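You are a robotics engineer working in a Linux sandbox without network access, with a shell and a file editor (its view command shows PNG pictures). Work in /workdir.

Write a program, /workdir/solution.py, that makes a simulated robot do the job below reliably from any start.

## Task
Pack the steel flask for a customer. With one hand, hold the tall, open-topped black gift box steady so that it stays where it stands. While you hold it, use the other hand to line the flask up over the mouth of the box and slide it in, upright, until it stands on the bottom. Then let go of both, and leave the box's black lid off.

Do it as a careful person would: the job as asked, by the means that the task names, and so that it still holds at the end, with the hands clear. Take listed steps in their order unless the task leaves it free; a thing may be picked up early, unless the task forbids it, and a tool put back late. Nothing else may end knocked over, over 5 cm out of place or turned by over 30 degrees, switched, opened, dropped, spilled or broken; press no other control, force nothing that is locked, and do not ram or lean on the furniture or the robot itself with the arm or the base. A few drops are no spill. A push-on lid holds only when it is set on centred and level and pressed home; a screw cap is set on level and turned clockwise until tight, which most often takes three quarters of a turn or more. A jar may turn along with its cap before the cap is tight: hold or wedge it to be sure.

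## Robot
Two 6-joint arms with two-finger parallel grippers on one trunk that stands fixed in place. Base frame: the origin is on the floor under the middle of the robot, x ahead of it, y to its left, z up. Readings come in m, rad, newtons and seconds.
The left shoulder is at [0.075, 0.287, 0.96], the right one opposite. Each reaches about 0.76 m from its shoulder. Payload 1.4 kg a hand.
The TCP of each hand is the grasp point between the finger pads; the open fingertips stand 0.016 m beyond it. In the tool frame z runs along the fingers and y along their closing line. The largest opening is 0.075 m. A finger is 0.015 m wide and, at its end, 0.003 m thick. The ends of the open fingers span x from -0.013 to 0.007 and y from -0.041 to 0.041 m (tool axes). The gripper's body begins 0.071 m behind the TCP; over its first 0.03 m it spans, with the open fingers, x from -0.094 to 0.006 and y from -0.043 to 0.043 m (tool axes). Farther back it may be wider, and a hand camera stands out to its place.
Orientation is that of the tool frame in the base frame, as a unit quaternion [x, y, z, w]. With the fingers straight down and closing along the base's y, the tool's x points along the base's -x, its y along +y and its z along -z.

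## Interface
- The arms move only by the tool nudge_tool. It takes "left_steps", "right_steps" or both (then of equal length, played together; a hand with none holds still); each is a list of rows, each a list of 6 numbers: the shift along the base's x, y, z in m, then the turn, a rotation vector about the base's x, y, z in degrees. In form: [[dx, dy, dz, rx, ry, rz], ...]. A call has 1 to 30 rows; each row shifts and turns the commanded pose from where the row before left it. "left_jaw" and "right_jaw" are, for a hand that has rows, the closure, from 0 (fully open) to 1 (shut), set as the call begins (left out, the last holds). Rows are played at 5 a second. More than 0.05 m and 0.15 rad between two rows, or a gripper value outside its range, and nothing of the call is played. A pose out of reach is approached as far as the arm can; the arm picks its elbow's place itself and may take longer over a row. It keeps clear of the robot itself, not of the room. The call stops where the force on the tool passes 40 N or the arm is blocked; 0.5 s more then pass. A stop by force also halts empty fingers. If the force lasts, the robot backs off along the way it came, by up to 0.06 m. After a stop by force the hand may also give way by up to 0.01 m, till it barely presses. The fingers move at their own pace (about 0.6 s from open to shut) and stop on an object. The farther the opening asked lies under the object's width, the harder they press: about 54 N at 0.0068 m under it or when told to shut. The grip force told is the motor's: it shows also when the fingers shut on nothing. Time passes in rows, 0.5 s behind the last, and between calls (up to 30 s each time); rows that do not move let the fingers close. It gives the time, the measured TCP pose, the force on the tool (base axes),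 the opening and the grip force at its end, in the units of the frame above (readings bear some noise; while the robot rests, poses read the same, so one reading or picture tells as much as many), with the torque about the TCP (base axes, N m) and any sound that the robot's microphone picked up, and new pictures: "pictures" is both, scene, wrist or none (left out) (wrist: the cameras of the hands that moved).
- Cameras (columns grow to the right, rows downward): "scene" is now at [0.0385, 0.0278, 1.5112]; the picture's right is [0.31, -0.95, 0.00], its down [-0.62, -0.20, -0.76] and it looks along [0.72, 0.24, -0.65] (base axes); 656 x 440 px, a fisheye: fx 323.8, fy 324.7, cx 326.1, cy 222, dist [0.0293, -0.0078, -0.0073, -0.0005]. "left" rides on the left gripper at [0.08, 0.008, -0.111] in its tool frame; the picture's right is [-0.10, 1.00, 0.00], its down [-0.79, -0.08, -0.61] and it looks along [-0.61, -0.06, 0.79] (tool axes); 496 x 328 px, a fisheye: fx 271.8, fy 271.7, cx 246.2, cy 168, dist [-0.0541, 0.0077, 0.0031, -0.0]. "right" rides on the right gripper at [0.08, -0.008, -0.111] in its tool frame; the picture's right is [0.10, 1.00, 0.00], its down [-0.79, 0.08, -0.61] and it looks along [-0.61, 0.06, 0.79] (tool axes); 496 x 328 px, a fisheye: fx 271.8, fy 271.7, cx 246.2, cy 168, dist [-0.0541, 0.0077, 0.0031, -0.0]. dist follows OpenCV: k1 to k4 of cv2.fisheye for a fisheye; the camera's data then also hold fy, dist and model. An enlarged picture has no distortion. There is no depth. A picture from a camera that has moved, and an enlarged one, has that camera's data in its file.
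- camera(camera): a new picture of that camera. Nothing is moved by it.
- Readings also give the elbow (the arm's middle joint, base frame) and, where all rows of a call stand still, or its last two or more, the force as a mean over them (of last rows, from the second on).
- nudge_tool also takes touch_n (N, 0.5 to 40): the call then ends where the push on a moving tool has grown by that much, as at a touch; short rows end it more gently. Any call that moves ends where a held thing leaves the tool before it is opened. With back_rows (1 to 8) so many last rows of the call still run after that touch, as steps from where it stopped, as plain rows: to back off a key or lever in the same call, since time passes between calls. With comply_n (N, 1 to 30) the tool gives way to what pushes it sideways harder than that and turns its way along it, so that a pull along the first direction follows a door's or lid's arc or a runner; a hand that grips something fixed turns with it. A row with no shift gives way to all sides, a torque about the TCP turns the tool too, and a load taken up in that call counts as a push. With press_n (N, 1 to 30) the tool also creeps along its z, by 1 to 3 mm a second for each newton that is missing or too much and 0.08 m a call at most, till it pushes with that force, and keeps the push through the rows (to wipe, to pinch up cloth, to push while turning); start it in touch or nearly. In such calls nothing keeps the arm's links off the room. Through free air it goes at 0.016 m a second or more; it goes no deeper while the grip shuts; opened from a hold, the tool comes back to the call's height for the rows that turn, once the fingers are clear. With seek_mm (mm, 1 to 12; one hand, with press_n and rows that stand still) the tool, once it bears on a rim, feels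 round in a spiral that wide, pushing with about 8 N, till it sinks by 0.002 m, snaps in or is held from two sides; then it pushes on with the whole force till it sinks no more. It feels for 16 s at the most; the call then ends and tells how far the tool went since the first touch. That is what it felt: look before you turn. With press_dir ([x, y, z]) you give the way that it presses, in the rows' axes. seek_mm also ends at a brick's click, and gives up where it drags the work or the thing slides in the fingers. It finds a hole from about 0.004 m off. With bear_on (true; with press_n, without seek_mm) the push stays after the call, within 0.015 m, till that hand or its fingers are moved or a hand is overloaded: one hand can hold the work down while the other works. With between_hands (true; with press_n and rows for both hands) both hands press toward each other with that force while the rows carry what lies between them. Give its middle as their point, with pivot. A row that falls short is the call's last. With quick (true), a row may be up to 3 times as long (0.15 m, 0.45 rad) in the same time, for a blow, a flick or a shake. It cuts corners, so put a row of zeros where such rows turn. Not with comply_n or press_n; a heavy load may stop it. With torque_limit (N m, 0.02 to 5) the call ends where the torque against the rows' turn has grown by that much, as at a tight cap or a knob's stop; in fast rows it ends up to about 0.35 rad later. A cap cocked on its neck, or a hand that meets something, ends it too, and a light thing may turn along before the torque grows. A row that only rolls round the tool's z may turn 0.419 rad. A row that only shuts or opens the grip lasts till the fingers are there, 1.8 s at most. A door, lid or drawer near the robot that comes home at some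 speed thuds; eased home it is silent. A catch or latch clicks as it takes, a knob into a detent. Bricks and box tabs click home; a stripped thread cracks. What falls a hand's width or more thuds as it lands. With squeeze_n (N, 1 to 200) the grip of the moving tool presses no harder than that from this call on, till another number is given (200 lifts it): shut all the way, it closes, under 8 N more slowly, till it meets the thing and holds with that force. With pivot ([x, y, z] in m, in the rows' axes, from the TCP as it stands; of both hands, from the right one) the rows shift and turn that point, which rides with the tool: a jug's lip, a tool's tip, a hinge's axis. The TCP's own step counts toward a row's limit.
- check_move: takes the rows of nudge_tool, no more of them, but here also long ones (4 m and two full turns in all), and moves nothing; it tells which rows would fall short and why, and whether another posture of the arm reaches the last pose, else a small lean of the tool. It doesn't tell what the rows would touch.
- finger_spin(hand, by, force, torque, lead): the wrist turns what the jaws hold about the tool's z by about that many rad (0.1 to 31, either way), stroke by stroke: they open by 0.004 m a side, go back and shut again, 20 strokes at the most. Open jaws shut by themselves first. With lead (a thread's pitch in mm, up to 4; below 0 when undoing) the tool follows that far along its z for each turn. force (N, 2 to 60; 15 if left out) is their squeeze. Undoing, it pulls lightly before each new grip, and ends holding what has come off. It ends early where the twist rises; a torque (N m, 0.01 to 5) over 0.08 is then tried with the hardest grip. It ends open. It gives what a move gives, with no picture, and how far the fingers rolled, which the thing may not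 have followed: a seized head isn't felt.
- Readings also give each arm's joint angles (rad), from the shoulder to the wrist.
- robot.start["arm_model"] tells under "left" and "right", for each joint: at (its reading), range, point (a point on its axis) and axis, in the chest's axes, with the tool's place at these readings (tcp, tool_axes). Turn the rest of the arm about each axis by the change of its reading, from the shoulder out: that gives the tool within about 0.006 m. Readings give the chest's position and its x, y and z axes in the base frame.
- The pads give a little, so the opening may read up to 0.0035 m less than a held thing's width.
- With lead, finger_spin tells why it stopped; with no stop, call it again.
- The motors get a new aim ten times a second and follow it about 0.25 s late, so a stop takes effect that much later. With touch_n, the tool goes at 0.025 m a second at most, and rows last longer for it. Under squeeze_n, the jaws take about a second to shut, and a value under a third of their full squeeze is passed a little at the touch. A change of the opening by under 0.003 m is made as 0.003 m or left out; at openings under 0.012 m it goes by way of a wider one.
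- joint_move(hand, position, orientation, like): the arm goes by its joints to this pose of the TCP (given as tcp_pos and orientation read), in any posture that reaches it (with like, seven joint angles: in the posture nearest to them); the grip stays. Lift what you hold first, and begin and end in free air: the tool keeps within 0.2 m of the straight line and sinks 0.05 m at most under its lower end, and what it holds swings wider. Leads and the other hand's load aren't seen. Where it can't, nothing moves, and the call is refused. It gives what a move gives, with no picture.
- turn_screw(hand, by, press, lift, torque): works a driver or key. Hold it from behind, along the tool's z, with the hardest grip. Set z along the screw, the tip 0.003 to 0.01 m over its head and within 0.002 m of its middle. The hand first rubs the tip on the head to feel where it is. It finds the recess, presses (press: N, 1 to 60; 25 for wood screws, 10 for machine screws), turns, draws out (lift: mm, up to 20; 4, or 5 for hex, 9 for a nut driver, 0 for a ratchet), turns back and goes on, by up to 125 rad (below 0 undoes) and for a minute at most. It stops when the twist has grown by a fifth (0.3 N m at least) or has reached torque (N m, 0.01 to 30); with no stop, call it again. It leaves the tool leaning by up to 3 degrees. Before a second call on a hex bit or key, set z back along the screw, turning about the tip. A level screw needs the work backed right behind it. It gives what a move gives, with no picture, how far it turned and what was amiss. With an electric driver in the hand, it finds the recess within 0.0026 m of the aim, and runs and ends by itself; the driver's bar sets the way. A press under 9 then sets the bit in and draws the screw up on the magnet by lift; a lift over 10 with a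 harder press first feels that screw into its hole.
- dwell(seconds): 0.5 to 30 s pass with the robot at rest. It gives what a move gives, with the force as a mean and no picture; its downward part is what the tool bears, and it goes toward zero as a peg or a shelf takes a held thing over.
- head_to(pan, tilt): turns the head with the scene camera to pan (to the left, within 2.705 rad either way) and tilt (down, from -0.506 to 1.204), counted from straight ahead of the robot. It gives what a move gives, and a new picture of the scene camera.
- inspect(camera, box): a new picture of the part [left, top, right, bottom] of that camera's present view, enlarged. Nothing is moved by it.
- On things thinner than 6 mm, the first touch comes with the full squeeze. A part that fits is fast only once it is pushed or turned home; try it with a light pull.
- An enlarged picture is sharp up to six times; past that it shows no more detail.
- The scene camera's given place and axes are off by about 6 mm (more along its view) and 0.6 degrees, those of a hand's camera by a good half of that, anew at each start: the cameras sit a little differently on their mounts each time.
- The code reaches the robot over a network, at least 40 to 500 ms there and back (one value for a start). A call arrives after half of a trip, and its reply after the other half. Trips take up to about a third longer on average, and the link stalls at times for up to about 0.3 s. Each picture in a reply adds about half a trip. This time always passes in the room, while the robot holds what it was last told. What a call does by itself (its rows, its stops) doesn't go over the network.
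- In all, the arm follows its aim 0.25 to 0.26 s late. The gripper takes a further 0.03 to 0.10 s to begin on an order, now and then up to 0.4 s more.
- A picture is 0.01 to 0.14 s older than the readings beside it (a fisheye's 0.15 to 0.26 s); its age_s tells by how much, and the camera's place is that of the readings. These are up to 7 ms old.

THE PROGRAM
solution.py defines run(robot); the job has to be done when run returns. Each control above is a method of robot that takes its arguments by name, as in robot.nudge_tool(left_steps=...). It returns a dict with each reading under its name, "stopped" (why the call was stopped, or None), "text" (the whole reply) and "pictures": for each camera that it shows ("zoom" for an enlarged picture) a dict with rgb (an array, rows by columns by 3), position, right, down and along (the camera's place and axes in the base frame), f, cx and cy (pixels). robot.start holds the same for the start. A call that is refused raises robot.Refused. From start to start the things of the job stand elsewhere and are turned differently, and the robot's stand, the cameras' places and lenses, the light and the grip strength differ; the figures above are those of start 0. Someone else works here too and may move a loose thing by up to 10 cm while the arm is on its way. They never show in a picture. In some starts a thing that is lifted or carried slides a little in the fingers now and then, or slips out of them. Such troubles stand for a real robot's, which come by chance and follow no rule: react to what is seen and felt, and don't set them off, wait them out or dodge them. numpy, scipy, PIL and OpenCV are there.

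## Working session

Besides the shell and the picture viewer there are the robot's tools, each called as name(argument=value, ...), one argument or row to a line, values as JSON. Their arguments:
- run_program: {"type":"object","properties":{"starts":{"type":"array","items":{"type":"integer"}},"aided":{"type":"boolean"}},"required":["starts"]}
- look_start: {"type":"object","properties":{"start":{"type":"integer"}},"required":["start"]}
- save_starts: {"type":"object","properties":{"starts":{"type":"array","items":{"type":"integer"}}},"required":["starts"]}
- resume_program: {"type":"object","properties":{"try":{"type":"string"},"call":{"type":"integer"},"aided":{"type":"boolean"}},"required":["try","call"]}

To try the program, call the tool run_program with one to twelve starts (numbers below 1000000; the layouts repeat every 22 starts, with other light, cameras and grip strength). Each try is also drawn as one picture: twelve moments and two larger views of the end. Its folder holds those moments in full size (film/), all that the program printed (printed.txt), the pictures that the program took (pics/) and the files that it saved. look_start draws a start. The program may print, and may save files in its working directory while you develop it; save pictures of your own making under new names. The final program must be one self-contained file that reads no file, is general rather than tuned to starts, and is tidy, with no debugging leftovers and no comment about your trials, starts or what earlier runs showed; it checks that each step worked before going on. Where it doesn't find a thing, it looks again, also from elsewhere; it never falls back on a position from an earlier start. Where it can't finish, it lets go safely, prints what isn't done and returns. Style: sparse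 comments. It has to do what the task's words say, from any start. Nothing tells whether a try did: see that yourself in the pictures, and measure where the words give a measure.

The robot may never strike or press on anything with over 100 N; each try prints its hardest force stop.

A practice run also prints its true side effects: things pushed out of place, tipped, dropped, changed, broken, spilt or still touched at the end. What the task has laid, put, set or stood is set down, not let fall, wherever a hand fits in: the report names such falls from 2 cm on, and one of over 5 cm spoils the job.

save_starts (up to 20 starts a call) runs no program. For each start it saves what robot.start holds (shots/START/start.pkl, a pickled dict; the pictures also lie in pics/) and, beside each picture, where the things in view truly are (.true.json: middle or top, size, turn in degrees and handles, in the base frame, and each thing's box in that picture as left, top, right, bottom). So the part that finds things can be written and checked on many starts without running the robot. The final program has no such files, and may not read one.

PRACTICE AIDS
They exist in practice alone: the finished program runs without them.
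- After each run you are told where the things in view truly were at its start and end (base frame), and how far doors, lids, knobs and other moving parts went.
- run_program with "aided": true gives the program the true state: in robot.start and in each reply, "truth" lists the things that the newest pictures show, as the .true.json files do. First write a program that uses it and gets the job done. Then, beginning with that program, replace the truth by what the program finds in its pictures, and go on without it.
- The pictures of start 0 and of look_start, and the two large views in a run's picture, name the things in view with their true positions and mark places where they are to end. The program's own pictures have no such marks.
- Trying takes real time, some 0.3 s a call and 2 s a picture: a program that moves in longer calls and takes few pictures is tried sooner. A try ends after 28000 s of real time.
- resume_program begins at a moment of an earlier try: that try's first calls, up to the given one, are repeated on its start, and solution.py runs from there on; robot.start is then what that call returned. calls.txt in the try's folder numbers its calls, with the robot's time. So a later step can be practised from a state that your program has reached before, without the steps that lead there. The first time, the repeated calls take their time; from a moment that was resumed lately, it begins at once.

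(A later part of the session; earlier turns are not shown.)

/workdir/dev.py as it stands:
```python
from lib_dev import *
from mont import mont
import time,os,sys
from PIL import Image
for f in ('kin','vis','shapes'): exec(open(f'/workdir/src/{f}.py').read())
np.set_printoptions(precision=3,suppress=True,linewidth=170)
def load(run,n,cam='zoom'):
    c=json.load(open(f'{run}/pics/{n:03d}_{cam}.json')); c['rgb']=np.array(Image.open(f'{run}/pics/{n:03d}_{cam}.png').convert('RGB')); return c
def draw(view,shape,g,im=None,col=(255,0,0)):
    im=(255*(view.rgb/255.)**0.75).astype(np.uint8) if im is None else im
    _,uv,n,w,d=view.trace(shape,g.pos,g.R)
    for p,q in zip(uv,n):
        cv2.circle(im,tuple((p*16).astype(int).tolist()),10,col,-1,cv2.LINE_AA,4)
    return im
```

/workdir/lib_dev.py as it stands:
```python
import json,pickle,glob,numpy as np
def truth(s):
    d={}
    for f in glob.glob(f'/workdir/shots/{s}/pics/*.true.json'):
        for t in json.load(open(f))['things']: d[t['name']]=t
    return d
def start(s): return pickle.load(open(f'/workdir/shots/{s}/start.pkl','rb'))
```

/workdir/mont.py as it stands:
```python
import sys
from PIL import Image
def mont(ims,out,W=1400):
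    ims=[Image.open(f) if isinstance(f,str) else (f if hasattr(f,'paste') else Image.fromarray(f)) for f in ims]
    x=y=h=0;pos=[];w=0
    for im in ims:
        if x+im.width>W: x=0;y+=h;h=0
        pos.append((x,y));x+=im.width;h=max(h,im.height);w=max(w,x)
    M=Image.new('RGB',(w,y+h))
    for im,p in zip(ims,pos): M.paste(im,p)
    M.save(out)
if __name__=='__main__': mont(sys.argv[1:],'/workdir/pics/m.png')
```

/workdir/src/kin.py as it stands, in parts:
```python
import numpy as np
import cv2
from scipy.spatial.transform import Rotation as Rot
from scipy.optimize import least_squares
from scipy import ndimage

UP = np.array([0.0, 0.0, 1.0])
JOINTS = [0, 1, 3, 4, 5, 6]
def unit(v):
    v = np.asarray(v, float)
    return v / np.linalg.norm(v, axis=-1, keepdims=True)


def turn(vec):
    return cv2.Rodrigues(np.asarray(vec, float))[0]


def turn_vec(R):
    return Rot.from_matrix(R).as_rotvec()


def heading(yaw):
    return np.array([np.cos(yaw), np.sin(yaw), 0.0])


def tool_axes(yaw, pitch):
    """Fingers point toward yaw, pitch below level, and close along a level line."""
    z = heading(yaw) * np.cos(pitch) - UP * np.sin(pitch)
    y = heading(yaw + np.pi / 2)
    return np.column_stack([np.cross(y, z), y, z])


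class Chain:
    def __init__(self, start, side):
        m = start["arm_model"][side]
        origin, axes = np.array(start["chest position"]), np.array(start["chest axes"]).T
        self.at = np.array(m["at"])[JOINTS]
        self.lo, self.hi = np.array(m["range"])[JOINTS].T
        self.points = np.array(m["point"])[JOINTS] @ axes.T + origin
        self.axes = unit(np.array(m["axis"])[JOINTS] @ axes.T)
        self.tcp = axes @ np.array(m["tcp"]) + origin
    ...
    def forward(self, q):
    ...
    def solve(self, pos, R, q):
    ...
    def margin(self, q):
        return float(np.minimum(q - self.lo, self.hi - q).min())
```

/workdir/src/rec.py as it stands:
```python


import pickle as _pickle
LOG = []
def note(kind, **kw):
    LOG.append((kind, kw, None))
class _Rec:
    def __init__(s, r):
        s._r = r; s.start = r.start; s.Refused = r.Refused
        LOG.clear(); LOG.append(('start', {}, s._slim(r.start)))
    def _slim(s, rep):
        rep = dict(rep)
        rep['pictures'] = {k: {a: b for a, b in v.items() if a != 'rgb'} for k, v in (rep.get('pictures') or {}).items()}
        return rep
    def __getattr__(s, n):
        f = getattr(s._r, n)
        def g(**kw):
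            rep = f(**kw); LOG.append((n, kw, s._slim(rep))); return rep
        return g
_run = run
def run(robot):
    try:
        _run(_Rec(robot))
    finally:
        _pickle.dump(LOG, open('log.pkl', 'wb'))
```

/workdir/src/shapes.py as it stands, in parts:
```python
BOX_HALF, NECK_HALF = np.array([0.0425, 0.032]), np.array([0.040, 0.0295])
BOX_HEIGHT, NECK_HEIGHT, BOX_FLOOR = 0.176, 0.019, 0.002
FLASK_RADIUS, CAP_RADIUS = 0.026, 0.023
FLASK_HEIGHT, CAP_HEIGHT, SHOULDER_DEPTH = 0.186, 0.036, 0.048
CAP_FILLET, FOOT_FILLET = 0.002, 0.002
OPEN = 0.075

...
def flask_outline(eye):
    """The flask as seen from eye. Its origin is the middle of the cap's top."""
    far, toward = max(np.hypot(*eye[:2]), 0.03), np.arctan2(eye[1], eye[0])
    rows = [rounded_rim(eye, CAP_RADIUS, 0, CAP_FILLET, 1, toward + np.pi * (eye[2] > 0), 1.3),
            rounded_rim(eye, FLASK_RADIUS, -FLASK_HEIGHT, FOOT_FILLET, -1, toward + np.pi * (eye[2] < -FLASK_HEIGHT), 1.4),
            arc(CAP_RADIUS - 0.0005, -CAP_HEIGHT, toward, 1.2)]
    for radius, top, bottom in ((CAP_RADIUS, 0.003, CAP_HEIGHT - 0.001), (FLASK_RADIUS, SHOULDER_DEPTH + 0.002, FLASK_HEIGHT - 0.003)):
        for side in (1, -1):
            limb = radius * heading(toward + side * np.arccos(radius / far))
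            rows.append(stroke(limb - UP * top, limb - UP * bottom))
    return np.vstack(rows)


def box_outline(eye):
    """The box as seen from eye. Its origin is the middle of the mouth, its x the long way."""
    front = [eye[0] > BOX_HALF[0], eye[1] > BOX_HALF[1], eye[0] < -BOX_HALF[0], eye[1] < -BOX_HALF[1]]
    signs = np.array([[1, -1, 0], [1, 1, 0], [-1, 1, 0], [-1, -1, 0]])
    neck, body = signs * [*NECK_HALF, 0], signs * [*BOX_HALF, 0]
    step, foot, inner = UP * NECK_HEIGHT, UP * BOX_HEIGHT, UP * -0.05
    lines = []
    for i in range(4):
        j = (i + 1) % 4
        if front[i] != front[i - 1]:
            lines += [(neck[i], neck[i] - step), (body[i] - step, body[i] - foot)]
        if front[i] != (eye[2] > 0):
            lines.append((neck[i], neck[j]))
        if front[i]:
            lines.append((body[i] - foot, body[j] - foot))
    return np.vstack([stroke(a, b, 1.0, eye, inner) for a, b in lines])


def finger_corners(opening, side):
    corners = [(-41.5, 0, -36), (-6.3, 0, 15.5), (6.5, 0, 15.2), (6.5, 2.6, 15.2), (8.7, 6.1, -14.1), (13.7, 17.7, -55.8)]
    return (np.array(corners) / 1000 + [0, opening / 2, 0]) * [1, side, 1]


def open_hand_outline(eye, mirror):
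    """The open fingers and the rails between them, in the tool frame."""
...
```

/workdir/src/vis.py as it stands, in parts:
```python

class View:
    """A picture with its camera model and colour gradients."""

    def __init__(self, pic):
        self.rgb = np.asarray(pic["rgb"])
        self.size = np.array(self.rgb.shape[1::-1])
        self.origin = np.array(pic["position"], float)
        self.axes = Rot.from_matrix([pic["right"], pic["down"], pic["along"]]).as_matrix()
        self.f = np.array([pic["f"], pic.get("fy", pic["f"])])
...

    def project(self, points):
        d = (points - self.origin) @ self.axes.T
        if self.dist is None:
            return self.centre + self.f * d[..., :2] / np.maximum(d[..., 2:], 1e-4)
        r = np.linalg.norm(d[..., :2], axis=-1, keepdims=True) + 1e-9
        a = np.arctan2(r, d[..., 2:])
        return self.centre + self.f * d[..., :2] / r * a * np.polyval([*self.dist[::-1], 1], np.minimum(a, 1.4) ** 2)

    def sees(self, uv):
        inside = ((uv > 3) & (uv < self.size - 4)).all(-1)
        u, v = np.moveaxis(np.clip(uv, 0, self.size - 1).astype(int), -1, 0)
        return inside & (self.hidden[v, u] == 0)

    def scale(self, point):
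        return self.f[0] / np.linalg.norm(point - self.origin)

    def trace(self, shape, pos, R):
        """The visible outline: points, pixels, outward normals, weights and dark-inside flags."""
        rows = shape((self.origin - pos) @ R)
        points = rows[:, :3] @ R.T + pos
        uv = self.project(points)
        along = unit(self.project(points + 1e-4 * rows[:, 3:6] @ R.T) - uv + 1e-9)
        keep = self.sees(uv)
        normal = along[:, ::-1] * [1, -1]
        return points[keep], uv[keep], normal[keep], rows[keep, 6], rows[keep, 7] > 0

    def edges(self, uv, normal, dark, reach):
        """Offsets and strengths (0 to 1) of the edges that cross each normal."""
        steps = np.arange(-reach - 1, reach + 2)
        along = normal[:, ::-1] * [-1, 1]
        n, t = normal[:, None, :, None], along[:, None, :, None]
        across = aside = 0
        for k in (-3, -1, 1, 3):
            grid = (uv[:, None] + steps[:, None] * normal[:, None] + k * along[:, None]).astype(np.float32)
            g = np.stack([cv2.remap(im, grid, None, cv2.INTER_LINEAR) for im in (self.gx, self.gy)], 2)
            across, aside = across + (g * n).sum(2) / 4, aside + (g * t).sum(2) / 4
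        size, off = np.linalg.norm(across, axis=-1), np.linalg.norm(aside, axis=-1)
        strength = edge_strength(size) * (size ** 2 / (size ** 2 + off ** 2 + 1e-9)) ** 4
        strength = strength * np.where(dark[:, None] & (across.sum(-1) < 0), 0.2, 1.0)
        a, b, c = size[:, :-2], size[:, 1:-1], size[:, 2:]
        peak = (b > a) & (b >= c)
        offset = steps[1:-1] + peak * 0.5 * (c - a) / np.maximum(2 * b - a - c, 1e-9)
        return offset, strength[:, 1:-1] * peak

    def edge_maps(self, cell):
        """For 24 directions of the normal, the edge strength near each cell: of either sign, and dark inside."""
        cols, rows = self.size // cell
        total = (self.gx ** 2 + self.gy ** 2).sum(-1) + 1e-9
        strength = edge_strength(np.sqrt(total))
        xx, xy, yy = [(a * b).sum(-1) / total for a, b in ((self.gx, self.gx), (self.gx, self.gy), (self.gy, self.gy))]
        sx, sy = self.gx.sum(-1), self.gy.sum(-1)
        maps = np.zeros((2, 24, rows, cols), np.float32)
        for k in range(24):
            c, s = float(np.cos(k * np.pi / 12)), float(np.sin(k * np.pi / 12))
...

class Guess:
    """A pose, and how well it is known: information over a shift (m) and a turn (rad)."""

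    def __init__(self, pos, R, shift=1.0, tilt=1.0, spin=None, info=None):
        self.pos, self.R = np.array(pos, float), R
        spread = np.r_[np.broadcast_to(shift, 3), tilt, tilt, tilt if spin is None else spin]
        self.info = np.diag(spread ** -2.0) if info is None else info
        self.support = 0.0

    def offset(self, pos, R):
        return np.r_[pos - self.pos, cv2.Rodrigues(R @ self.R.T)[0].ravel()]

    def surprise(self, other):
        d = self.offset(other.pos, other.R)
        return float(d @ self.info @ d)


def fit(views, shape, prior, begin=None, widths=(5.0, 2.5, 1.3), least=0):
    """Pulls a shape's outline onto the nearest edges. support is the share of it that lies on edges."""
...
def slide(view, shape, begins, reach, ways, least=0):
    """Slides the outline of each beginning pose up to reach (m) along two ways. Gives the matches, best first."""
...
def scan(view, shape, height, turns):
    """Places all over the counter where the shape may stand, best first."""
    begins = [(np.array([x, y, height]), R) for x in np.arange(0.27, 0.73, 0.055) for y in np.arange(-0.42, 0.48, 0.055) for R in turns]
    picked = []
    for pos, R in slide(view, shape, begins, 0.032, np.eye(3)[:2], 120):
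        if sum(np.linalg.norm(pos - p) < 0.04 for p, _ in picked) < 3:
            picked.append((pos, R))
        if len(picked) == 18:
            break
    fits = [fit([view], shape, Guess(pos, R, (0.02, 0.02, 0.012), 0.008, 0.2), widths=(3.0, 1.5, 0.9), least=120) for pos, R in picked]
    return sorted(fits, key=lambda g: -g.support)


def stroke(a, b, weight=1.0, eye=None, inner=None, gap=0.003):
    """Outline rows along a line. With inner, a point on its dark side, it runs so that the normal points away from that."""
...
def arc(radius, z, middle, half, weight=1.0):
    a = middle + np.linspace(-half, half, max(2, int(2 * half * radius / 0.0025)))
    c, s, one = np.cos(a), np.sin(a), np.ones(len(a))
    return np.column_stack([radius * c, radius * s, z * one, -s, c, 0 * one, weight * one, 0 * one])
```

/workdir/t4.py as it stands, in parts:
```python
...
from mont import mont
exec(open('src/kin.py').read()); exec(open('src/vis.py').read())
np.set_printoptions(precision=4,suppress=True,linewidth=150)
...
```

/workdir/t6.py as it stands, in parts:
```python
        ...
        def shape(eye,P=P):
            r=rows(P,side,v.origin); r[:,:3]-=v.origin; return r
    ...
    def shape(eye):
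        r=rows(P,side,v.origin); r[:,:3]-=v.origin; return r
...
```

```bash
cd /workdir; python3 - <<'E'
s=open('src/vis.py').read()
a=s.index('class View:'); b=s.index('    def project(')
s=s[:a]+'''class Camera:
    def __init__(self, pic):
        self.size = np.array(np.shape(pic["rgb"])[1::-1])
        self.origin = np.array(pic["position"], float)
        self.axes = Rot.from_matrix([pic["right"], pic["down"], pic["along"]]).as_matrix()
        self.f = np.array([pic["f"], pic.get("fy", pic["f"])])
        self.centre = np.array([pic["cx"], pic["cy"]])
        self.dist = pic["dist"] if pic.get("model") == "fisheye" else None

    @property
    def pose(self):
        return Pose(self.origin, self.axes.T)

    @pose.setter
    def pose(self, pose):
        self.origin, self.axes = pose.pos, pose.R.T

'''+s[b:]
a=s.index('    def sees('); b=s.index('    def trace(')
s=s[:a]+'''    def scale(self, point):
        return self.f[0] / np.linalg.norm(point - self.origin)

    def frame(self, points):
        """The square part of the picture that holds the points."""
        uv = np.clip(self.project(points), 0, self.size - 1)
        side = np.clip(np.ptp(uv, axis=0).max(), 90, self.size.min() - 1)
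        corner = np.clip((uv.min(0) + uv.max(0) - side) / 2, 0, self.size - 1 - side)
        return [int(c) for c in (*corner, *(corner + side))]


class View(Camera):
    """A picture with its colour gradients and a mask of what other things hide."""

    def __init__(self, pic):
        super().__init__(pic)
        self.rgb = np.asarray(pic["rgb"])
        tone = cv2.GaussianBlur(np.sqrt(self.rgb.astype(np.float32) + 8), (0, 0), 1.0)
        self.gx = cv2.Sobel(tone, -1, 1, 0, scale=0.125)
        self.gy = cv2.Sobel(tone, -1, 0, 1, scale=0.125)
        self.hidden = np.zeros(self.rgb.shape[:2], np.uint8)

    def hide(self, solids):
        for points in solids:
            points = points[(points - self.origin) @ self.axes[2] > 0.02]
            if len(points) > 2:
                hull = cv2.convexHull(self.project(points).astype(np.int32))
                cv2.fillConvexPoly(self.hidden, hull, 1)
                cv2.polylines(self.hidden, [hull], True, 1, 7)
        return self

    def behind(self, solids):
        view = copy.copy(self)
        view.hidden = self.hidden.copy()
        return view.hide(solids)

    def sees(self, uv):
        inside = ((uv > 3) & (uv < self.size - 4)).all(-1)
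        u, v = np.moveaxis(np.clip(uv, 0, self.size - 1).astype(int), -1, 0)
        return inside & (self.hidden[v, u] == 0)

'''+s[b:]
s=s.replace('class Guess:','class Guess(Pose):').replace("        self.pos, self.R = np.array(pos, float), R\n        spread","        super().__init__(pos, R)\n        spread")
s=s.replace('''    def surprise(''','''    def loosened(self, shift, tilt):
        spread = np.linalg.inv(self.info) + np.diag([shift ** 2] * 3 + [tilt ** 2] * 3)
        return Guess(*self, info=np.linalg.inv(spread))

    def surprise(''')
open('src/vis.py','w').write(s)
s=open('src/kin.py').read()
s=s.replace("import numpy as np\nimport cv2\n","import copy\n\nimport cv2\nimport numpy as np\n").replace("from scipy.optimize import least_squares\nfrom scipy import ndimage\n","")
s=s.replace('class Chain:','''def between(a, b):
    """The smallest turn that takes direction a to b."""
    axis = np.cross(a, b)
    size = np.linalg.norm(axis) + 1e-12
    return turn(axis / size * np.arctan2(size, a @ b))


def yaw_of(v):
    return float(np.arctan2(v[1], v[0]))


def wrap(angle):
    return (angle + np.pi) % (2 * np.pi) - np.pi


class Pose:
    def __init__(self, pos, R=None):
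        self.pos, self.R = np.array(pos, float), np.eye(3) if R is None else R

    def __iter__(self):
        return iter((self.pos, self.R))

    def __mul__(self, other):
        return Pose(self.at(other.pos), self.R @ other.R)

    def at(self, local):
        return np.asarray(local) @ self.R.T + self.pos

    def inverse(self):
        return Pose(-self.pos @ self.R, self.R.T)

    def shifted(self, by):
        return Pose(self.pos + by, self.R)

    def toward(self, other, share):
        return Pose(self.pos + share * (other.pos - self.pos), turn(share * turn_vec(other.R @ self.R.T)) @ self.R)


class Chain:''').replace("UP = np.array","DEG = np.pi / 180\nUP = np.array")
open('src/kin.py','w').write(s)
s=open('src/shapes.py').read()
s=s.replace('''    for radius, top, bottom in ((CAP''','''    if eye[2] > 0.02:
        rows += [arc(CAP_RADIUS - 0.0003, -0.0012, toward, 1.3, 0.4), arc(FLASK_RADIUS, -SHOULDER_DEPTH, toward, 1.3, 0.4)]
    for radius, top, bottom in ((CAP''')
s+='''

def cuboid(xs, ys, zs):
    return np.array([(x, y, z) for x in xs for y in ys for z in zs])


def hand_solids(opening):
    """Convex parts of a hand in its tool frame, as its own camera sees them."""
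    fingers = [np.vstack([finger_corners(opening, side), cuboid((0.016, -0.055), side * (opening / 2 + np.array([0, 0.018])), [-0.07])])
               for side in (1, -1)]
    return fingers + [cuboid((0.008, -0.06), (-0.055, 0.055), (-0.064, -0.1))]


def flask_solids(flask):
    return [flask.at(np.vstack([arc(FLASK_RADIUS + 0.002, z, 0, np.pi)[:, :3] for z in (0, -FLASK_HEIGHT - 0.002)]))]


def box_corners(margin=0.0):
    hx, hy = BOX_HALF + margin
    return cuboid((-hx, hx), (-hy, hy), (margin, -BOX_HEIGHT - margin))


def near_walls(box, eye):
    corners, eye = box_corners(), box.inverse().at(eye)
    return [box.at(corners[corners[:, k] * eye[k] > 0]) for k in (0, 1) if abs(eye[k]) > BOX_HALF[k]]


def box_gap(balls, box):
    local = box.inverse().at(balls[:, :3])
    out = np.maximum(np.column_stack([np.abs(local[:, :2]) - BOX_HALF, local[:, 2]]), 0)
    return float((np.linalg.norm(out, axis=1) - balls[:, 3]).min())


def flask_gap(balls, flask):
    local = flask.inverse().at(balls[:, :3])
    out = np.maximum([np.hypot(local[:, 0], local[:, 1]) - FLASK_RADIUS, local[:, 2], -FLASK_HEIGHT - local[:, 2]], 0)
    return float((np.linalg.norm(out, axis=0) - balls[:, 3]).min())


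def ball_gap(a, b):
    return float((np.linalg.norm(a[:, None, :3] - b[:, :3], axis=-1) - a[:, 3:] - b[:, 3]).min())
'''
open('src/shapes.py','w').write(s)
E
cat > src/arm.py <<'E'


class Trouble(Exception):
    """A step didn't work out."""


class Rig:
    def __init__(self, robot):
        self.robot, self.state = robot, dict(robot.start)
        self.head = Camera(robot.start["pictures"]["scene"])
        self.left, self.right = Arm(self, "left"), Arm(self, "right")

    def call(self, name, **args):
        try:
            reply = getattr(self.robot, name)(**args)
        except self.robot.Refused as why:
            raise Trouble(f"{name} was refused: {why}")
        self.state.update(reply)
        return reply

    def turn_head(self, pan, tilt):
        self.head = Camera(self.call("head_to", pan=pan, tilt=tilt)["pictures"]["scene"])

    def zoom(self, camera, box):
        return View(self.call("inspect", camera=camera, box=box)["pictures"]["zoom"])

    def look(self, points):
        """An enlarged scene picture of the points, with the arms masked."""
        view = self.zoom("scene", self.head.frame(points))
        ring = arc(0.006, 0, 0, np.pi)[:, :3] / 0.006
        for arm in (self.left, self.right):
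            view.hide([b[:3] + b[3] * ring @ between(UP, unit(b[:3] - view.origin)).T for b in arm.balls()])
        return view


class Arm:
    def __init__(self, rig, side):
        self.rig, self.side = rig, side
        self.mirror = 1 if side == "right" else -1
        self.chain = Chain(rig.state, side)
        self.aim = self.pose
        self.camera = Camera(rig.state["pictures"][side])
        self.mount = self.pose.inverse() * self.camera.pose

    def reading(self, name):
        return self.rig.state[f"{self.side}_{name}"]

    @property
    def pose(self):
        return Pose(self.reading("tcp_pos"), Rot.from_quat(self.reading("orientation")).as_matrix())

    @property
    def joints(self):
        return np.array(self.reading("joint angles"))[JOINTS]

    @property
    def width(self):
        return self.reading("width")

    def bearing(self, pos):
        return yaw_of(pos - self.chain.points[0])

    def reach(self, pose):
        """Joint angles for the pose with the elbow up, or None."""
        bearing = self.bearing(pose.pos - 0.17 * pose.R[:, 2] + 0.1 * heading(self.bearing(pose.pos)))
        return self.chain.solve(*pose, [self.mirror * bearing, 0.2, 1.8, 0, np.pi / 2, 0])

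    def balls(self, q=None, opening=None):
        """Balls (x, y, z, radius) that cover the arm: 8 for the fingers, then the body, camera, wrist and links."""
        pos, R, points, _ = self.chain.forward(self.joints if q is None else q)
        w = (self.width if opening is None else opening) * 500
        pair = [(0, w + 1, 6, 9), (-8, w, -20, 16), (-4, w + 2, -52, 19), (-40, w, -55, 20), (-18, 22, -86, 26), (-68, 22, -86, 28)]
        hand = np.array([(x, side * y, z, r) for x, y, z, r in pair for side in (1, -1)]
                        + [(-44, 0, -122, 36), (-44, 0, -166, 38), (-88, 0, -166, 40),
                           (20, 0, -105, 12), (50, 0, -108, 12), (80, -8 * self.mirror, -113, 21)]) / 1000
        links = [(*(points[i] + s * (points[i + 1] - points[i])), 0.046) for i in (1, 2) for s in (0.2, 0.4, 0.6, 0.8, 1.0)]
        return np.vstack([np.column_stack([hand[:, :3] @ R.T + pos, hand[:, 3]]), links])

    def follow(self, poses, rest=1, jaw=None, **options):
        """Plays the poses as rows. Gives the reason if the move was stopped."""
        poses = list(poses) + [poses[-1]] * rest
        if jaw is not None:
            options[f"{self.side}_jaw"] = jaw
        for k in range(0, len(poses), 30):
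            part = poses[k:k + 30]
            rows = [np.r_[b.pos - a.pos, turn_vec(b.R @ a.R.T) / DEG].tolist() for a, b in zip([self.aim] + part, part)]
            stopped = self.rig.call("nudge_tool", **{f"{self.side}_steps": rows}, **options)["stopped"]
            self.aim = self.pose if stopped else part[-1]
            if stopped:
                return stopped
        return None

    def line(self, goals, step):
        """Rows through the goals, easing in and out."""
        poses, last = [], self.aim
        for goal in goals:
            size = max(np.linalg.norm(goal.pos - last.pos) / step, np.linalg.norm(turn_vec(goal.R @ last.R.T)) / 0.09)
            n = int(size) + 1
            poses += [last.toward(goal, 0.5 - 0.5 * np.cos(np.pi * k / n)) for k in range(1, n + 1)]
            last = goal
        return poses

    def go(self, *goals, step=0.028, **options):
        stopped = self.follow(self.line(goals, step), **options)
        if stopped:
            raise Trouble(f"the {self.side} arm was stopped: {stopped}")

    def corrected(self, goal, gain=1.0):
        """The aim that brings the tool to goal, given how it trails its aim now."""
        now = self.pose
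        goal = now.toward(goal, gain)
        lag = self.aim.pos - now.pos
        twist = turn_vec(self.aim.R @ now.R.T)
        return Pose(goal.pos + np.clip(lag, -0.025, 0.025), turn(np.clip(twist, -0.15, 0.15)) @ goal.R)

    def settle(self, goal, within, step=0.015, tries=6):
        for k in range(tries):
            self.go(self.corrected(goal), step=step)
            if np.linalg.norm(goal.pos - self.pose.pos) < within:
                return

    def grip(self, squeeze):
        self.follow([self.aim], rest=8, jaw=1.0, squeeze_n=squeeze)

    def open(self):
        self.follow([self.aim], rest=4, jaw=0.0)

    def look(self, points):
        """An enlarged picture from the hand's camera, with the hand masked."""
        self.camera.pose = self.pose * self.mount
        view = self.rig.zoom(self.side, self.camera.frame(points))
        view.pose = self.camera.pose
        return view.hide([self.pose.at(s) for s in hand_solids(self.width)])

    def calibrate(self):
        """Finds where the camera truly sits from the outline of the open fingers."""
        view = View(self.rig.call("camera", camera=self.side)["pictures"][self.side])
        view.pose = self.mount
        rows = open_hand_outline(view.origin, self.mirror)
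        rows[:, :3] -= view.origin
        prior = Guess(view.origin, np.eye(3), 0.004, 0.004)
        shifts = np.vstack([np.zeros(3), 0.005 * np.eye(3), -0.005 * np.eye(3)])
        best = max((fit([view], lambda eye: rows, prior, prior.shifted(d), (6, 3, 1.5, 1)) for d in shifts), key=lambda g: g.support)
        if best.support < 0.35:
            raise Trouble(f"the {self.side} camera doesn't show its fingers")
        self.mount = (best * Pose(-view.origin)).inverse() * self.mount
E
cat > t9.py <<'E'
from dev import *
exec(open('src/arm.py').read())
class R: start=start(0)
rig=Rig(R); L,Rt=rig.left,rig.right
for s in range(22):
    T=truth(s); B=np.array(T['tall gift box']['centre'])+UP*0.088; by=T['tall gift box']['yaw']*DEG
    by=Rt.bearing(B)+(by-Rt.bearing(B)+np.pi/2)%np.pi-np.pi/2
    out=[];RB={}
    for pitch in (5,15,25,35,45):
        m=[]
        for back in (0.085,0.025):
            q=Rt.reach(Pose(B-heading(by)*back-UP*0.05,tool_axes(by,pitch*DEG))); m.append(-1 if q is None else Rt.chain.margin(q))
        if min(m)>0.03: RB[pitch]=Rt.balls(q,0.064)
        out.append(f'{min(m):.2f}')
    lb=L.bearing(B); o2=[]
    for rel in (0,-15,-30,-45,-60):
        ps=[p for p in range(-15,31,5) if (q:=L.reach(Pose(B+UP*0.192,tool_axes(lb+rel*DEG,p*DEG)))) is not None and L.chain.margin(q)>0.05]
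        if not ps: o2.append('-'); continue
        q=L.reach(Pose(B+UP*0.01,tool_axes(lb+rel*DEG,10*DEG)))
        o2.append(f'{max(ps)}:{1000*ball_gap(L.balls(q,0.055),RB.get(15,RB[min(RB)])):.0f}' if q is not None and RB else f'{max(ps)}:x')
    print(s,f'by {by/DEG:.0f} rel {(by-Rt.bearing(B))/DEG:.0f} lb {lb/DEG:.0f}',' '.join(out),'|',' '.join(o2))
E
python3 t9.py
```

```text
0 by 81 rel 68 lb -40 -1.00 -1.00 -1.00 -1.00 -1.00 | -10:x -15:x - - -
1 by 52 rel 18 lb -27 0.51 0.88 1.10 1.16 1.03 | 25:-1 25:11 20:16 15:17 5:18
2 by 70 rel 48 lb -53 0.05 0.23 0.42 0.60 0.79 | 25:17 25:18 20:22 15:28 5:32
3 by -18 rel -47 lb -39 0.23 0.35 0.50 0.67 0.84 | 30:-38 30:-39 25:-19 15:-11 5:-0
4 by 41 rel 11 lb -29 0.43 0.79 1.04 1.23 1.12 | 25:-8 20:4 15:13 10:18 0:17
5 by 70 rel 39 lb -37 0.41 0.50 0.62 0.77 0.92 | 30:15 30:17 25:18 15:21 5:27
6 by 80 rel 50 lb -38 0.18 0.31 0.47 0.64 0.74 | 30:18 25:18 25:20 15:26 5:32
7 by 2 rel -28 lb -38 0.40 0.66 0.81 0.94 1.06 | 30:-34 30:-13 25:-8 15:3 5:12
8 by -15 rel -54 lb -37 0.11 0.26 0.44 0.62 0.68 | 30:-40 30:-38 30:-17 30:-10 15:1
9 by 60 rel 37 lb -51 0.27 0.39 0.55 0.71 0.83 | 30:16 25:17 25:18 15:23 5:29
10 by -40 rel -75 lb -46 -1.00 -1.00 -1.00 0.03 0.14 | 30:-47 30:-39 30:-31 25:-34 15:-36
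11 by 0 rel -33 lb -41 0.41 0.57 0.69 0.83 0.97 | 30:-32 30:-13 30:-8 25:5 10:13
12 by -3 rel -4 lb -59 -1.00 -1.00 0.11 0.27 0.44 | 5:-23 0:-19 -5:-6 - -
13 by 64 rel 36 lb -40 0.46 0.55 0.67 0.81 0.95 | 30:14 30:18 25:17 15:21 5:26
14 by 56 rel 23 lb -46 0.21 0.33 0.49 0.65 0.81 | 30:13 30:18 30:17 20:20 10:25
15 by -7 rel -35 lb -59 0.07 0.24 0.39 0.52 0.61 | 30:-18 30:-10 30:0 20:12 10:17
16 by 51 rel 35 lb -50 0.35 0.46 0.61 0.77 0.92 | 15:13 15:18 10:17 0:20 -10:25
17 by 45 rel 5 lb -39 0.23 0.35 0.50 0.68 0.87 | 30:2 30:12 30:17 30:17 15:19
18 by 12 rel -19 lb -56 -1.00 0.03 0.19 0.34 0.49 | 30:-21 30:-9 30:1 25:6 10:8
19 by -11 rel -45 lb -51 0.07 0.25 0.43 0.62 0.80 | 30:-33 30:-13 30:-8 30:4 15:13
20 by 56 rel 24 lb -52 0.03 0.19 0.35 0.50 0.64 | 30:15 30:17 30:18 25:22 10:28
21 by 43 rel 6 lb -25 0.47 0.82 1.07 1.26 1.08 | 30:-9 30:2 25:12 20:17 5:17
```

```bash
cd /workdir
python3 - <<'E'
s=open('/workdir/src/shapes.py').read()
a=s.index('def box_outline'); b=s.index('def finger_corners')
s=s[:a]+'''def stack_outline(eye, tiers):
    """Black cuboids (half sizes, top depth, bottom depth), one under the other."""
    hx, hy = tiers[-1][0]
    front = [eye[0] > hx, eye[1] > hy, eye[0] < -hx, eye[1] < -hy]
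    signs = np.array([[1, -1, 0], [1, 1, 0], [-1, 1, 0], [-1, -1, 0]])
    rings = [(signs * [*half, 0] - UP * top, signs * [*half, 0] - UP * bottom) for half, top, bottom in tiers]
    rim, foot = rings[0][0], rings[-1][1]
    lines = []
    for i in range(4):
        j = (i + 1) % 4
        if front[i] != front[i - 1]:
            lines += [(top[i], bottom[i]) for top, bottom in rings]
        if front[i] != (eye[2] > 0):
            lines.append((rim[i], rim[j]))
        if front[i]:
            lines.append((foot[i], foot[j]))
    return np.vstack([stroke(a, b, 1.0, eye, foot.mean(0) / 2) for a, b in lines])


def box_outline(eye):
    """The box as seen from eye. Its origin is the middle of the mouth, its x the long way."""
    return stack_outline(eye, [(NECK_HALF, 0, NECK_HEIGHT), (BOX_HALF, NECK_HEIGHT, BOX_HEIGHT)])


def lid_outline(eye):
    return stack_outline(eye, [(BOX_HALF, 0, LID_HEIGHT)])


'''+s[b:]
s=s.replace("BOX_HEIGHT, NECK_HEIGHT, BOX_FLOOR = 0.176, 0.019, 0.002","BOX_HEIGHT, NECK_HEIGHT, BOX_FLOOR, LID_HEIGHT = 0.176, 0.019, 0.002, 0.043")
s=s.replace("OPEN = 0.075","PROUD = FLASK_HEIGHT + BOX_FLOOR - BOX_HEIGHT\nOPEN = 0.075")
open('/workdir/src/shapes.py','w').write(s)
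s=open('/workdir/src/vis.py').read()
s=s.replace('''    picked = []
    for pos, R in slide(view, shape, begins, 0.032, np.eye(3)[:2], 120):''','''    least = 0.85 * shape(view.origin - [0.5, 0, height])[:, 6].sum()
    picked = []
    for pos, R in slide(view, shape, begins, 0.032, np.eye(3)[:2], least):''').replace("least=120","least=least")
open('/workdir/src/vis.py','w').write(s)
E
cat > src/plan.py <<'E'


CAP_GRIP = 0.005


class Hold:
    """A way to hold the box by one end: end is 0 or pi, skew the hand's angle to the long way."""

    def __init__(self, end, skew, pitch, depth):
        self.end, self.skew, self.pitch, self.depth = end, skew, pitch, depth
        ahead = 0.012 if skew == 0 else 0.005
        aside = -0.5 * np.tan(skew) * (ahead + 0.015 + BOX_HALF[1] * abs(np.sin(skew)))
        pos = -heading(end) * BOX_HALF[0] + heading(end + skew) * ahead + heading(end + skew + np.pi / 2) * aside
        self.grip = Pose(pos - UP * depth, tool_axes(end + skew, pitch))


def upright(thing):
    return Pose(thing.pos, turn(UP * yaw_of(thing.R[:, 0])))


def backed(tool, back, up=0.0, vertical=UP):
    return tool.shifted(vertical * up - back * unit(np.cross(tool.R[:, 1], vertical)))


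def cap_grip(top, yaw, pitch):
    return Pose(top - UP * CAP_GRIP, tool_axes(yaw, pitch))


def posture(arm, poses, opening):
    """The arm's balls at each pose and a cost that grows near its limits, or None if one is out of reach."""
    balls, cost = [], 0.0
    for pose in poses:
        q = arm.reach(pose)
        if q is None:
            return None
        room = min(arm.chain.margin(q), 0.4 * (q[2] - 0.24))
        cost = max(cost, 5 * max(0, 1 - room / 0.22) ** 2)
        balls.append(arm.balls(q, opening))
    return balls, cost


def crowding(gap, wanted):
    return 4 * max(0, 1 - gap / wanted) ** 2


def hold_options(arm, box, flask, lid):
    table, options = box.pos[2] - BOX_HEIGHT, []
    for end in (0, np.pi):
        if abs(wrap(yaw_of(box.R[:, 0]) + end - arm.bearing(box.pos))) > 100 * DEG:
            continue
        for skew, pitch, depth in itertools.product((0, -9, 9, -17, 17), (8, 16, 24, 30), (0.03, 0.06, 0.085)):
            hold = Hold(end, skew * DEG, pitch * DEG, depth)
            tool = box * hold.grip
            found = posture(arm, [tool, backed(tool, 0.045)], OPEN)
            if found is None:
                continue
            balls, cost = found
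            swept = np.vstack(balls)
            cost += abs(skew) / 12 + (skew / 17) ** 2 + abs(pitch - 16) / 40 + 0.7 * (depth > 0.03)
            cost += crowding((swept[:, 2] - swept[:, 3]).min() - table - 0.015, 0.02) + crowding(flask_gap(swept, flask), 0.02)
            cost += crowding(box_gap(balls[0][8:], box.shifted(UP * 0.1)), 0.008)
            cost += 0 if lid is None else crowding(box_gap(swept, lid), 0.02)
            options.append((cost, hold, balls[0]))
    return options


def pack_options(arm, box):
    """Ways to bring the flask down: yaw and pitch of the hand over the mouth, and at the bottom."""
    bearing, options = arm.bearing(box.pos), []
    angles = list(itertools.product(range(-60, 61, 15), range(-15, 26, 5)))
    high, low = [{(y, p): posture(arm, [cap_grip(box.pos + UP * rise, bearing + y * DEG, p * DEG)], 0.06) for y, p in angles}
                 for rise in (FLASK_HEIGHT + 0.008, PROUD)]
    for yaw, pitch in angles:
        for swing in (0, -15, 15, -30, 30):
            last = (yaw + swing, max(pitch, 10))
            if high[yaw, pitch] and low.get(last):
                cost = high[yaw, pitch][1] + low[last][1] + abs(yaw) / 100 + abs(swing) / 20 + abs(pitch - 15) / 20 + (pitch < 10)
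                options.append((cost, (bearing + yaw * DEG, pitch * DEG), (bearing + last[0] * DEG, last[1] * DEG), low[last][0][0]))
    return options


def best_packing(packs, holder_balls):
    return min(((cost + crowding(ball_gap(balls, holder_balls), 0.025), high, low) for cost, high, low, balls in packs),
               default=(np.inf, None, None))


def best_hold(holder, packs, box, flask, lid):
    options = sorted(hold_options(holder, box, flask, lid), key=lambda o: o[0])[:40]
    return min(((cost + best_packing(packs, balls)[0], hold, balls) for cost, hold, balls in options),
               key=lambda o: o[0], default=(np.inf, None, None))


def best_pick(arm, flask, box, high, other_balls):
    """The cost and yaw of the best way to take the flask, given how the hand is to stand over the box."""
    bearing, best = arm.bearing(flask.pos), (np.inf, None)
    wanted = high[0] - arm.bearing(box.pos)
    for offset in np.arange(-60, 61, 10) * DEG:
        tool = cap_grip(flask.pos, bearing + offset, high[1])
        found = posture(arm, [tool, backed(tool, 0.06), tool.shifted(UP * 0.2)], OPEN)
        if found:
            swept = np.vstack(found[0])
            cost = found[1] + 0.5 * abs(offset - 0.4 * wanted) + crowding(box_gap(swept, box), 0.03) + crowding(ball_gap(swept, other_balls), 0.04)
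            best = min(best, (cost, bearing + offset))
    return best
E
sed -i 's/^import copy$/import copy\nimport itertools/' src/kin.py
cat > t9.py <<'E'
from dev import *
exec(open('src/arm.py').read()); exec(open('src/plan.py').read())
class R: start=start(0)
rig=Rig(R); L,Rt=rig.left,rig.right
for s in range(22):
    t0=time.time()
    T=truth(s); P=lambda n,h:Pose(np.array(T[n]['centre'])+UP*h/2,turn(UP*T[n]['yaw']*DEG)) if n in T else None
    box,flask,lid=P('tall gift box',.176),P('steel flask',.186),P('black box lid',.043)
    out=f'{s} by {(T["tall gift box"]["yaw"]+60)%180-60:.0f}'
    for H,K in ((Rt,L),(L,Rt)):
        packs=pack_options(K,box); c,h,balls=best_hold(H,packs,box,flask,lid)
        if h is None or not packs: out+=' | none'; continue
        c2,hi,lo=best_packing(packs,balls); c3,y=best_pick(K,flask,box,hi,balls); b=K.bearing(box.pos)
        gap=ball_gap(K.balls(K.reach(cap_grip(box.pos+UP*PROUD,*lo)),0.06),balls)
        out+=f' | c {c:.1f} skew {h.skew/DEG:.0f} p {h.pitch/DEG:.0f} d {h.depth} pack {c2:.1f} {(hi[0]-b)/DEG:.0f},{hi[1]/DEG:.0f}>{(lo[0]-b)/DEG:.0f},{lo[1]/DEG:.0f} gap {gap*1000:.0f} pick {c3:.1f}'
    print(out,f'{time.time()-t0:.0f}s')
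E
python3 t9.py
```

```text
0 by 81 | c 4.2 skew -9 p 16 d 0.03 pack 3.1 0,-15>0,10 gap 16 pick inf | c 26.8 skew 17 p 8 d 0.085 pack 0.0 0,15>0,15 gap 43 pick 16.9 2s
1 by 52 | c 0.9 skew 0 p 8 d 0.03 pack 0.7 -30,15>-30,15 gap 17 pick 0.0 | c 8.4 skew -17 p 8 d 0.06 pack 3.7 30,15>60,15 gap 10 pick inf 2s
2 by 70 | c 0.7 skew 0 p 16 d 0.06 pack 0.0 0,15>0,15 gap 23 pick 0.0 | c 3.5 skew -9 p 24 d 0.085 pack 0.0 0,15>0,15 gap 27 pick 2.3 2s
3 by -18 | c 2.8 skew 0 p 8 d 0.06 pack 1.8 -45,15>-60,15 gap 16 pick 0.0 | c 1.5 skew 0 p 8 d 0.06 pack 0.5 45,15>45,15 gap 24 pick 10.4 2s
4 by 41 | c 1.0 skew 0 p 8 d 0.03 pack 0.8 -30,15>-30,15 gap 16 pick 0.0 | c 5.8 skew -9 p 8 d 0.06 pack 3.0 30,15>60,15 gap 12 pick 18.6 2s
5 by 70 | c 0.7 skew 0 p 8 d 0.03 pack 0.5 0,15>0,15 gap 16 pick 0.0 | c 8.9 skew 9 p 24 d 0.03 pack 0.5 45,15>45,15 gap 24 pick inf 2s
6 by 80 | c 0.6 skew 0 p 8 d 0.03 pack 0.4 0,15>0,15 gap 17 pick 0.2 | c 16.2 skew 0 p 24 d 0.03 pack 0.8 45,15>45,15 gap 18 pick 9.9 2s
7 by 2 | c 1.7 skew 0 p 8 d 0.06 pack 0.7 -45,15>-45,15 gap 19 pick 0.0 | c 2.1 skew 0 p 8 d 0.06 pack 1.1 60,10>60,10 gap 18 pick 14.1 2s
8 by -15 | c 2.5 skew 0 p 8 d 0.06 pack 1.2 -60,15>-60,15 gap 17 pick 0.0 | c 1.2 skew 0 p 8 d 0.03 pack 1.0 45,15>45,15 gap 16 pick 13.6 2s
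9 by 60 | c 0.6 skew 0 p 8 d 0.03 pack 0.4 0,15>0,15 gap 17 pick 0.0 | c 1.4 skew 9 p 16 d 0.03 pack 0.4 30,15>30,15 gap 21 pick 23.3 2s
10 by -40 | c 5.3 skew 17 p 16 d 0.06 pack 2.2 -45,20>-60,20 gap 14 pick 0.0 | c 1.0 skew 0 p 8 d 0.03 pack 0.8 30,15>30,15 gap 16 pick 11.6 2s
11 by 0 | c 1.7 skew 0 p 8 d 0.06 pack 0.6 -45,15>-45,15 gap 19 pick 0.0 | c 1.6 skew 0 p 8 d 0.06 pack 0.6 60,15>60,15 gap 25 pick 11.0 2s
12 by -3 | c 6.1 skew 9 p 24 d 0.03 pack 4.6 -30,-10>-30,10 gap 7 pick inf | c 3.5 skew -9 p 8 d 0.06 pack 1.5 45,20>45,20 gap 14 pick inf 2s
13 by 64 | c 0.7 skew 0 p 8 d 0.03 pack 0.5 0,15>0,15 gap 16 pick 0.2 | c 2.9 skew 17 p 16 d 0.03 pack 0.5 45,15>45,15 gap 23 pick 0.4 2s
14 by 56 | c 0.7 skew 0 p 8 d 0.03 pack 0.5 -15,15>-15,15 gap 17 pick 0.0 | c 2.8 skew 17 p 16 d 0.03 pack 0.4 30,15>30,15 gap 22 pick 3.6 2s
15 by -7 | c 1.4 skew 0 p 16 d 0.06 pack 0.7 -45,15>-45,15 gap 18 pick 0.0 | c 2.0 skew 0 p 8 d 0.06 pack 1.0 45,20>45,20 gap 18 pick 0.0 2s
16 by 51 | c 0.8 skew 0 p 8 d 0.03 pack 0.6 0,15>0,15 gap 16 pick 0.0 | c 4.8 skew 17 p 8 d 0.06 pack 0.0 0,15>0,15 gap 32 pick 17.2 2s
17 by 45 | c 0.9 skew 0 p 8 d 0.03 pack 0.7 -30,15>-30,15 gap 17 pick 0.0 | c 6.8 skew -17 p 16 d 0.085 pack 2.0 60,15>60,15 gap 11 pick inf 2s
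18 by 12 | c 2.1 skew -9 p 16 d 0.03 pack 1.0 -45,15>-45,15 gap 16 pick 0.0 | c 3.5 skew -9 p 16 d 0.06 pack 1.7 45,20>60,20 gap 18 pick 6.4 2s
19 by -11 | c 1.8 skew 0 p 16 d 0.06 pack 1.1 -60,10>-60,10 gap 18 pick 0.0 | c 1.3 skew 0 p 8 d 0.03 pack 1.1 60,15>60,15 gap 16 pick 3.1 2s
20 by 56 | c 0.8 skew 0 p 16 d 0.03 pack 0.8 0,15>0,15 gap 14 pick 0.0 | c 1.3 skew 9 p 16 d 0.03 pack 0.3 30,15>30,15 gap 26 pick inf 2s
21 by 43 | c 1.0 skew 0 p 8 d 0.03 pack 0.8 -45,15>-45,15 gap 17 pick 0.0 | c 6.5 skew -9 p 8 d 0.06 pack 3.5 30,10>60,10 gap 10 pick inf 2s
```

```bash
cd /workdir; python3 - <<'E'
s=open('src/plan.py').read()
a=s.index('def pack_options')
s=s[:a]+'''class Packing:
    """A way to bring the flask down. Where reach is short it enters with a slight lean toward the shoulder."""

    def __init__(self, bearing, yaw, pitch, lean=0.0, swing=0.0):
        self.bearing, self.yaw, self.pitch, self.lean, self.swing = bearing, yaw, pitch, lean, swing

    def axis(self, depth):
        lean = self.lean * np.clip(1 - depth / 0.05, 0, 1)
        return UP * np.cos(lean) - heading(self.bearing) * np.sin(lean)

    def hand_yaw(self, depth):
        return self.bearing + self.yaw + self.swing * np.clip((depth - 0.03) / 0.09, 0, 1)

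    def tool(self, mouth, depth):
        foot = Pose(mouth - UP * depth, between(UP, self.axis(depth)))
        return foot * cap_grip(UP * FLASK_HEIGHT, self.hand_yaw(depth), self.pitch)


def pack_options(arm, box, flask):
    bearing, options = arm.bearing(box.pos), []
    for pitch in np.arange(-5, 21, 5) * DEG:
        pick = posture(arm, [backed(cap_grip(flask.pos, arm.bearing(flask.pos), pitch), back) for back in (0, 0.05)], OPEN)
        low = {yaw: posture(arm, [Packing(bearing, yaw * DEG, pitch).tool(box.pos, BOX_HEIGHT)], 0.058) for yaw in range(-60, 61, 15)}
        for yaw, lean in itertools.product(low, (0, 3, 6)):
            high = pick and posture(arm, [Packing(bearing, yaw * DEG, pitch, lean * DEG).tool(box.pos, -0.02)], OPEN)
            for swing in (0, -15, 15, -30, 30):
                if high and low.get(yaw + swing):
                    balls, cost = low[yaw + swing]
                    cost += 0.4 * pick[1] + high[1] + abs(yaw) / 100 + abs(swing) / 20 + abs(pitch / DEG - 15) / 15 + lean / 4
                    options.append((cost, Packing(bearing, yaw * DEG, pitch, lean * DEG, swing * DEG), balls[0]))
            if high and high[1] == 0:
                break
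    return sorted(options, key=lambda o: o[0])[:100]


def cheapest(options):
    return min(options, key=lambda o: o[0], default=(np.inf, None))


def best_packing(packs, holder_balls):
    return cheapest((cost + crowding(ball_gap(balls[:8], holder_balls), 0.012) + 2 * crowding(ball_gap(balls[8:], holder_balls), 0.03), packing)
                    for cost, packing, balls in packs)


def best_hold(holder, packs, box, flask, lid):
    options = sorted(hold_options(holder, box, flask, lid), key=lambda o: o[0])[:40]
    return cheapest((cost + best_packing(packs, balls)[0], hold) for cost, hold, balls in options)


def best_pick(arm, flask, box, packing, other_balls):
    """The cost and the hand's yaw of the best way to take the flask."""
    bearing, options = arm.bearing(flask.pos), []
    for offset in np.arange(-60, 61, 10) * DEG:
        tool = cap_grip(flask.pos, bearing + offset, packing.pitch)
        found = posture(arm, [tool, backed(tool, 0.05), tool.shifted(UP * 0.15)], OPEN)
        if found:
            swept = np.vstack(found[0])
            cost = found[1] + 0.5 * abs(offset - 0.4 * packing.yaw)
            options.append((cost + 2 * crowding(box_gap(swept, box), 0.03) + 2 * crowding(ball_gap(swept, other_balls), 0.04), bearing + offset))
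    return cheapest(options)
'''
open('src/plan.py','w').write(s)
E
cat > t9.py <<'E'
from dev import *
exec(open('src/arm.py').read()); exec(open('src/plan.py').read())
class R: start=start(0)
rig=Rig(R); K,H=rig.left,rig.right
for s in range(22):
    t0=time.time()
    T=truth(s); P=lambda n,h:Pose(np.array(T[n]['centre'])+UP*h/2,turn(UP*T[n]['yaw']*DEG)) if n in T else None
    box,flask,lid=P('tall gift box',.176),P('steel flask',.186),P('black box lid',.043)
    out=f'{s} by {(T["tall gift box"]["yaw"]+60)%180-60:.0f}'
    packs=pack_options(K,box,flask); c,h=best_hold(H,packs,box,flask,lid); balls=H.balls(H.reach(box*h.grip),0.066)
    c2,p=best_packing(packs,balls); c3,y=best_pick(K,flask,box,p,balls)
    gap=ball_gap(K.balls(K.reach(p.tool(box.pos,.174)),0.058)[8:],balls)
    out+=f' | c {c:.1f} skew {h.skew/DEG:.0f} p {h.pitch/DEG:.0f} d {h.depth} pack {c2:.1f} y{p.yaw/DEG:.0f} p{p.pitch/DEG:.0f} l{p.lean/DEG:.0f} s{p.swing/DEG:.0f} gap {gap*1000:.0f} pick {c3:.1f}'
    print(out,f'{time.time()-t0:.0f}s')
E
python3 t9.py
```

```text
0 by 81 | c 5.0 skew -9 p 16 d 0.03 pack 3.9 y0 p0 l6 s0 gap 56 pick 0.3 1s
1 by 52 | c 0.8 skew 0 p 16 d 0.03 pack 0.9 y-45 p10 l0 s0 gap 63 pick 0.0 0s
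2 by 70 | c 0.8 skew 0 p 16 d 0.03 pack 0.8 y-45 p10 l0 s0 gap 88 pick 0.0 1s
3 by -18 | c 2.6 skew 0 p 8 d 0.06 pack 1.5 y-45 p10 l0 s-15 gap 36 pick 0.0 0s
4 by 41 | c 1.6 skew 0 p 16 d 0.03 pack 1.6 y-30 p20 l3 s0 gap 37 pick 0.0 0s
5 by 70 | c 0.8 skew 0 p 16 d 0.03 pack 0.8 y-45 p10 l0 s0 gap 80 pick 0.0 0s
6 by 80 | c 0.8 skew 0 p 16 d 0.03 pack 0.8 y-45 p10 l0 s0 gap 85 pick 0.0 0s
7 by 2 | c 1.5 skew 0 p 16 d 0.03 pack 1.6 y-45 p15 l0 s-15 gap 38 pick 0.0 0s
8 by -15 | c 2.2 skew 9 p 8 d 0.03 pack 0.9 y-60 p10 l0 s0 gap 36 pick 0.0 0s
9 by 60 | c 0.8 skew 0 p 16 d 0.03 pack 0.8 y-45 p10 l0 s0 gap 82 pick 0.0 0s
10 by -40 | c 4.7 skew 17 p 16 d 0.06 pack 1.4 y-60 p10 l0 s0 gap 29 pick 0.0 1s
11 by 0 | c 1.4 skew 0 p 16 d 0.03 pack 1.5 y-45 p20 l0 s-15 gap 39 pick 0.0 0s
12 by -3 | c 4.7 skew 0 p 24 d 0.03 pack 4.8 y-15 p5 l3 s-30 gap 34 pick 0.0 1s
13 by 64 | c 1.3 skew 0 p 16 d 0.03 pack 1.4 y-45 p15 l0 s0 gap 80 pick 0.0 0s
14 by 56 | c 0.5 skew 0 p 16 d 0.03 pack 0.6 y-45 p15 l0 s0 gap 79 pick 0.0 0s
15 by -7 | c 0.5 skew 0 p 16 d 0.03 pack 0.5 y-45 p15 l0 s0 gap 33 pick 0.0 1s
16 by 51 | c 1.5 skew 0 p 16 d 0.03 pack 1.7 y-30 p10 l3 s0 gap 68 pick 0.1 1s
17 by 45 | c 0.9 skew 0 p 16 d 0.03 pack 1.1 y-60 p10 l0 s0 gap 75 pick 0.0 0s
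18 by 12 | c 1.1 skew 0 p 24 d 0.03 pack 0.9 y-45 p20 l0 s0 gap 42 pick 0.0 0s
19 by -11 | c 1.0 skew 0 p 16 d 0.03 pack 1.2 y-60 p10 l0 s0 gap 39 pick 0.0 0s
20 by 56 | c 0.5 skew 0 p 16 d 0.03 pack 0.5 y-45 p15 l0 s0 gap 82 pick 0.0 0s
21 by 43 | c 0.5 skew 0 p 16 d 0.03 pack 0.5 y-45 p15 l0 s0 gap 52 pick 0.0 1s
```

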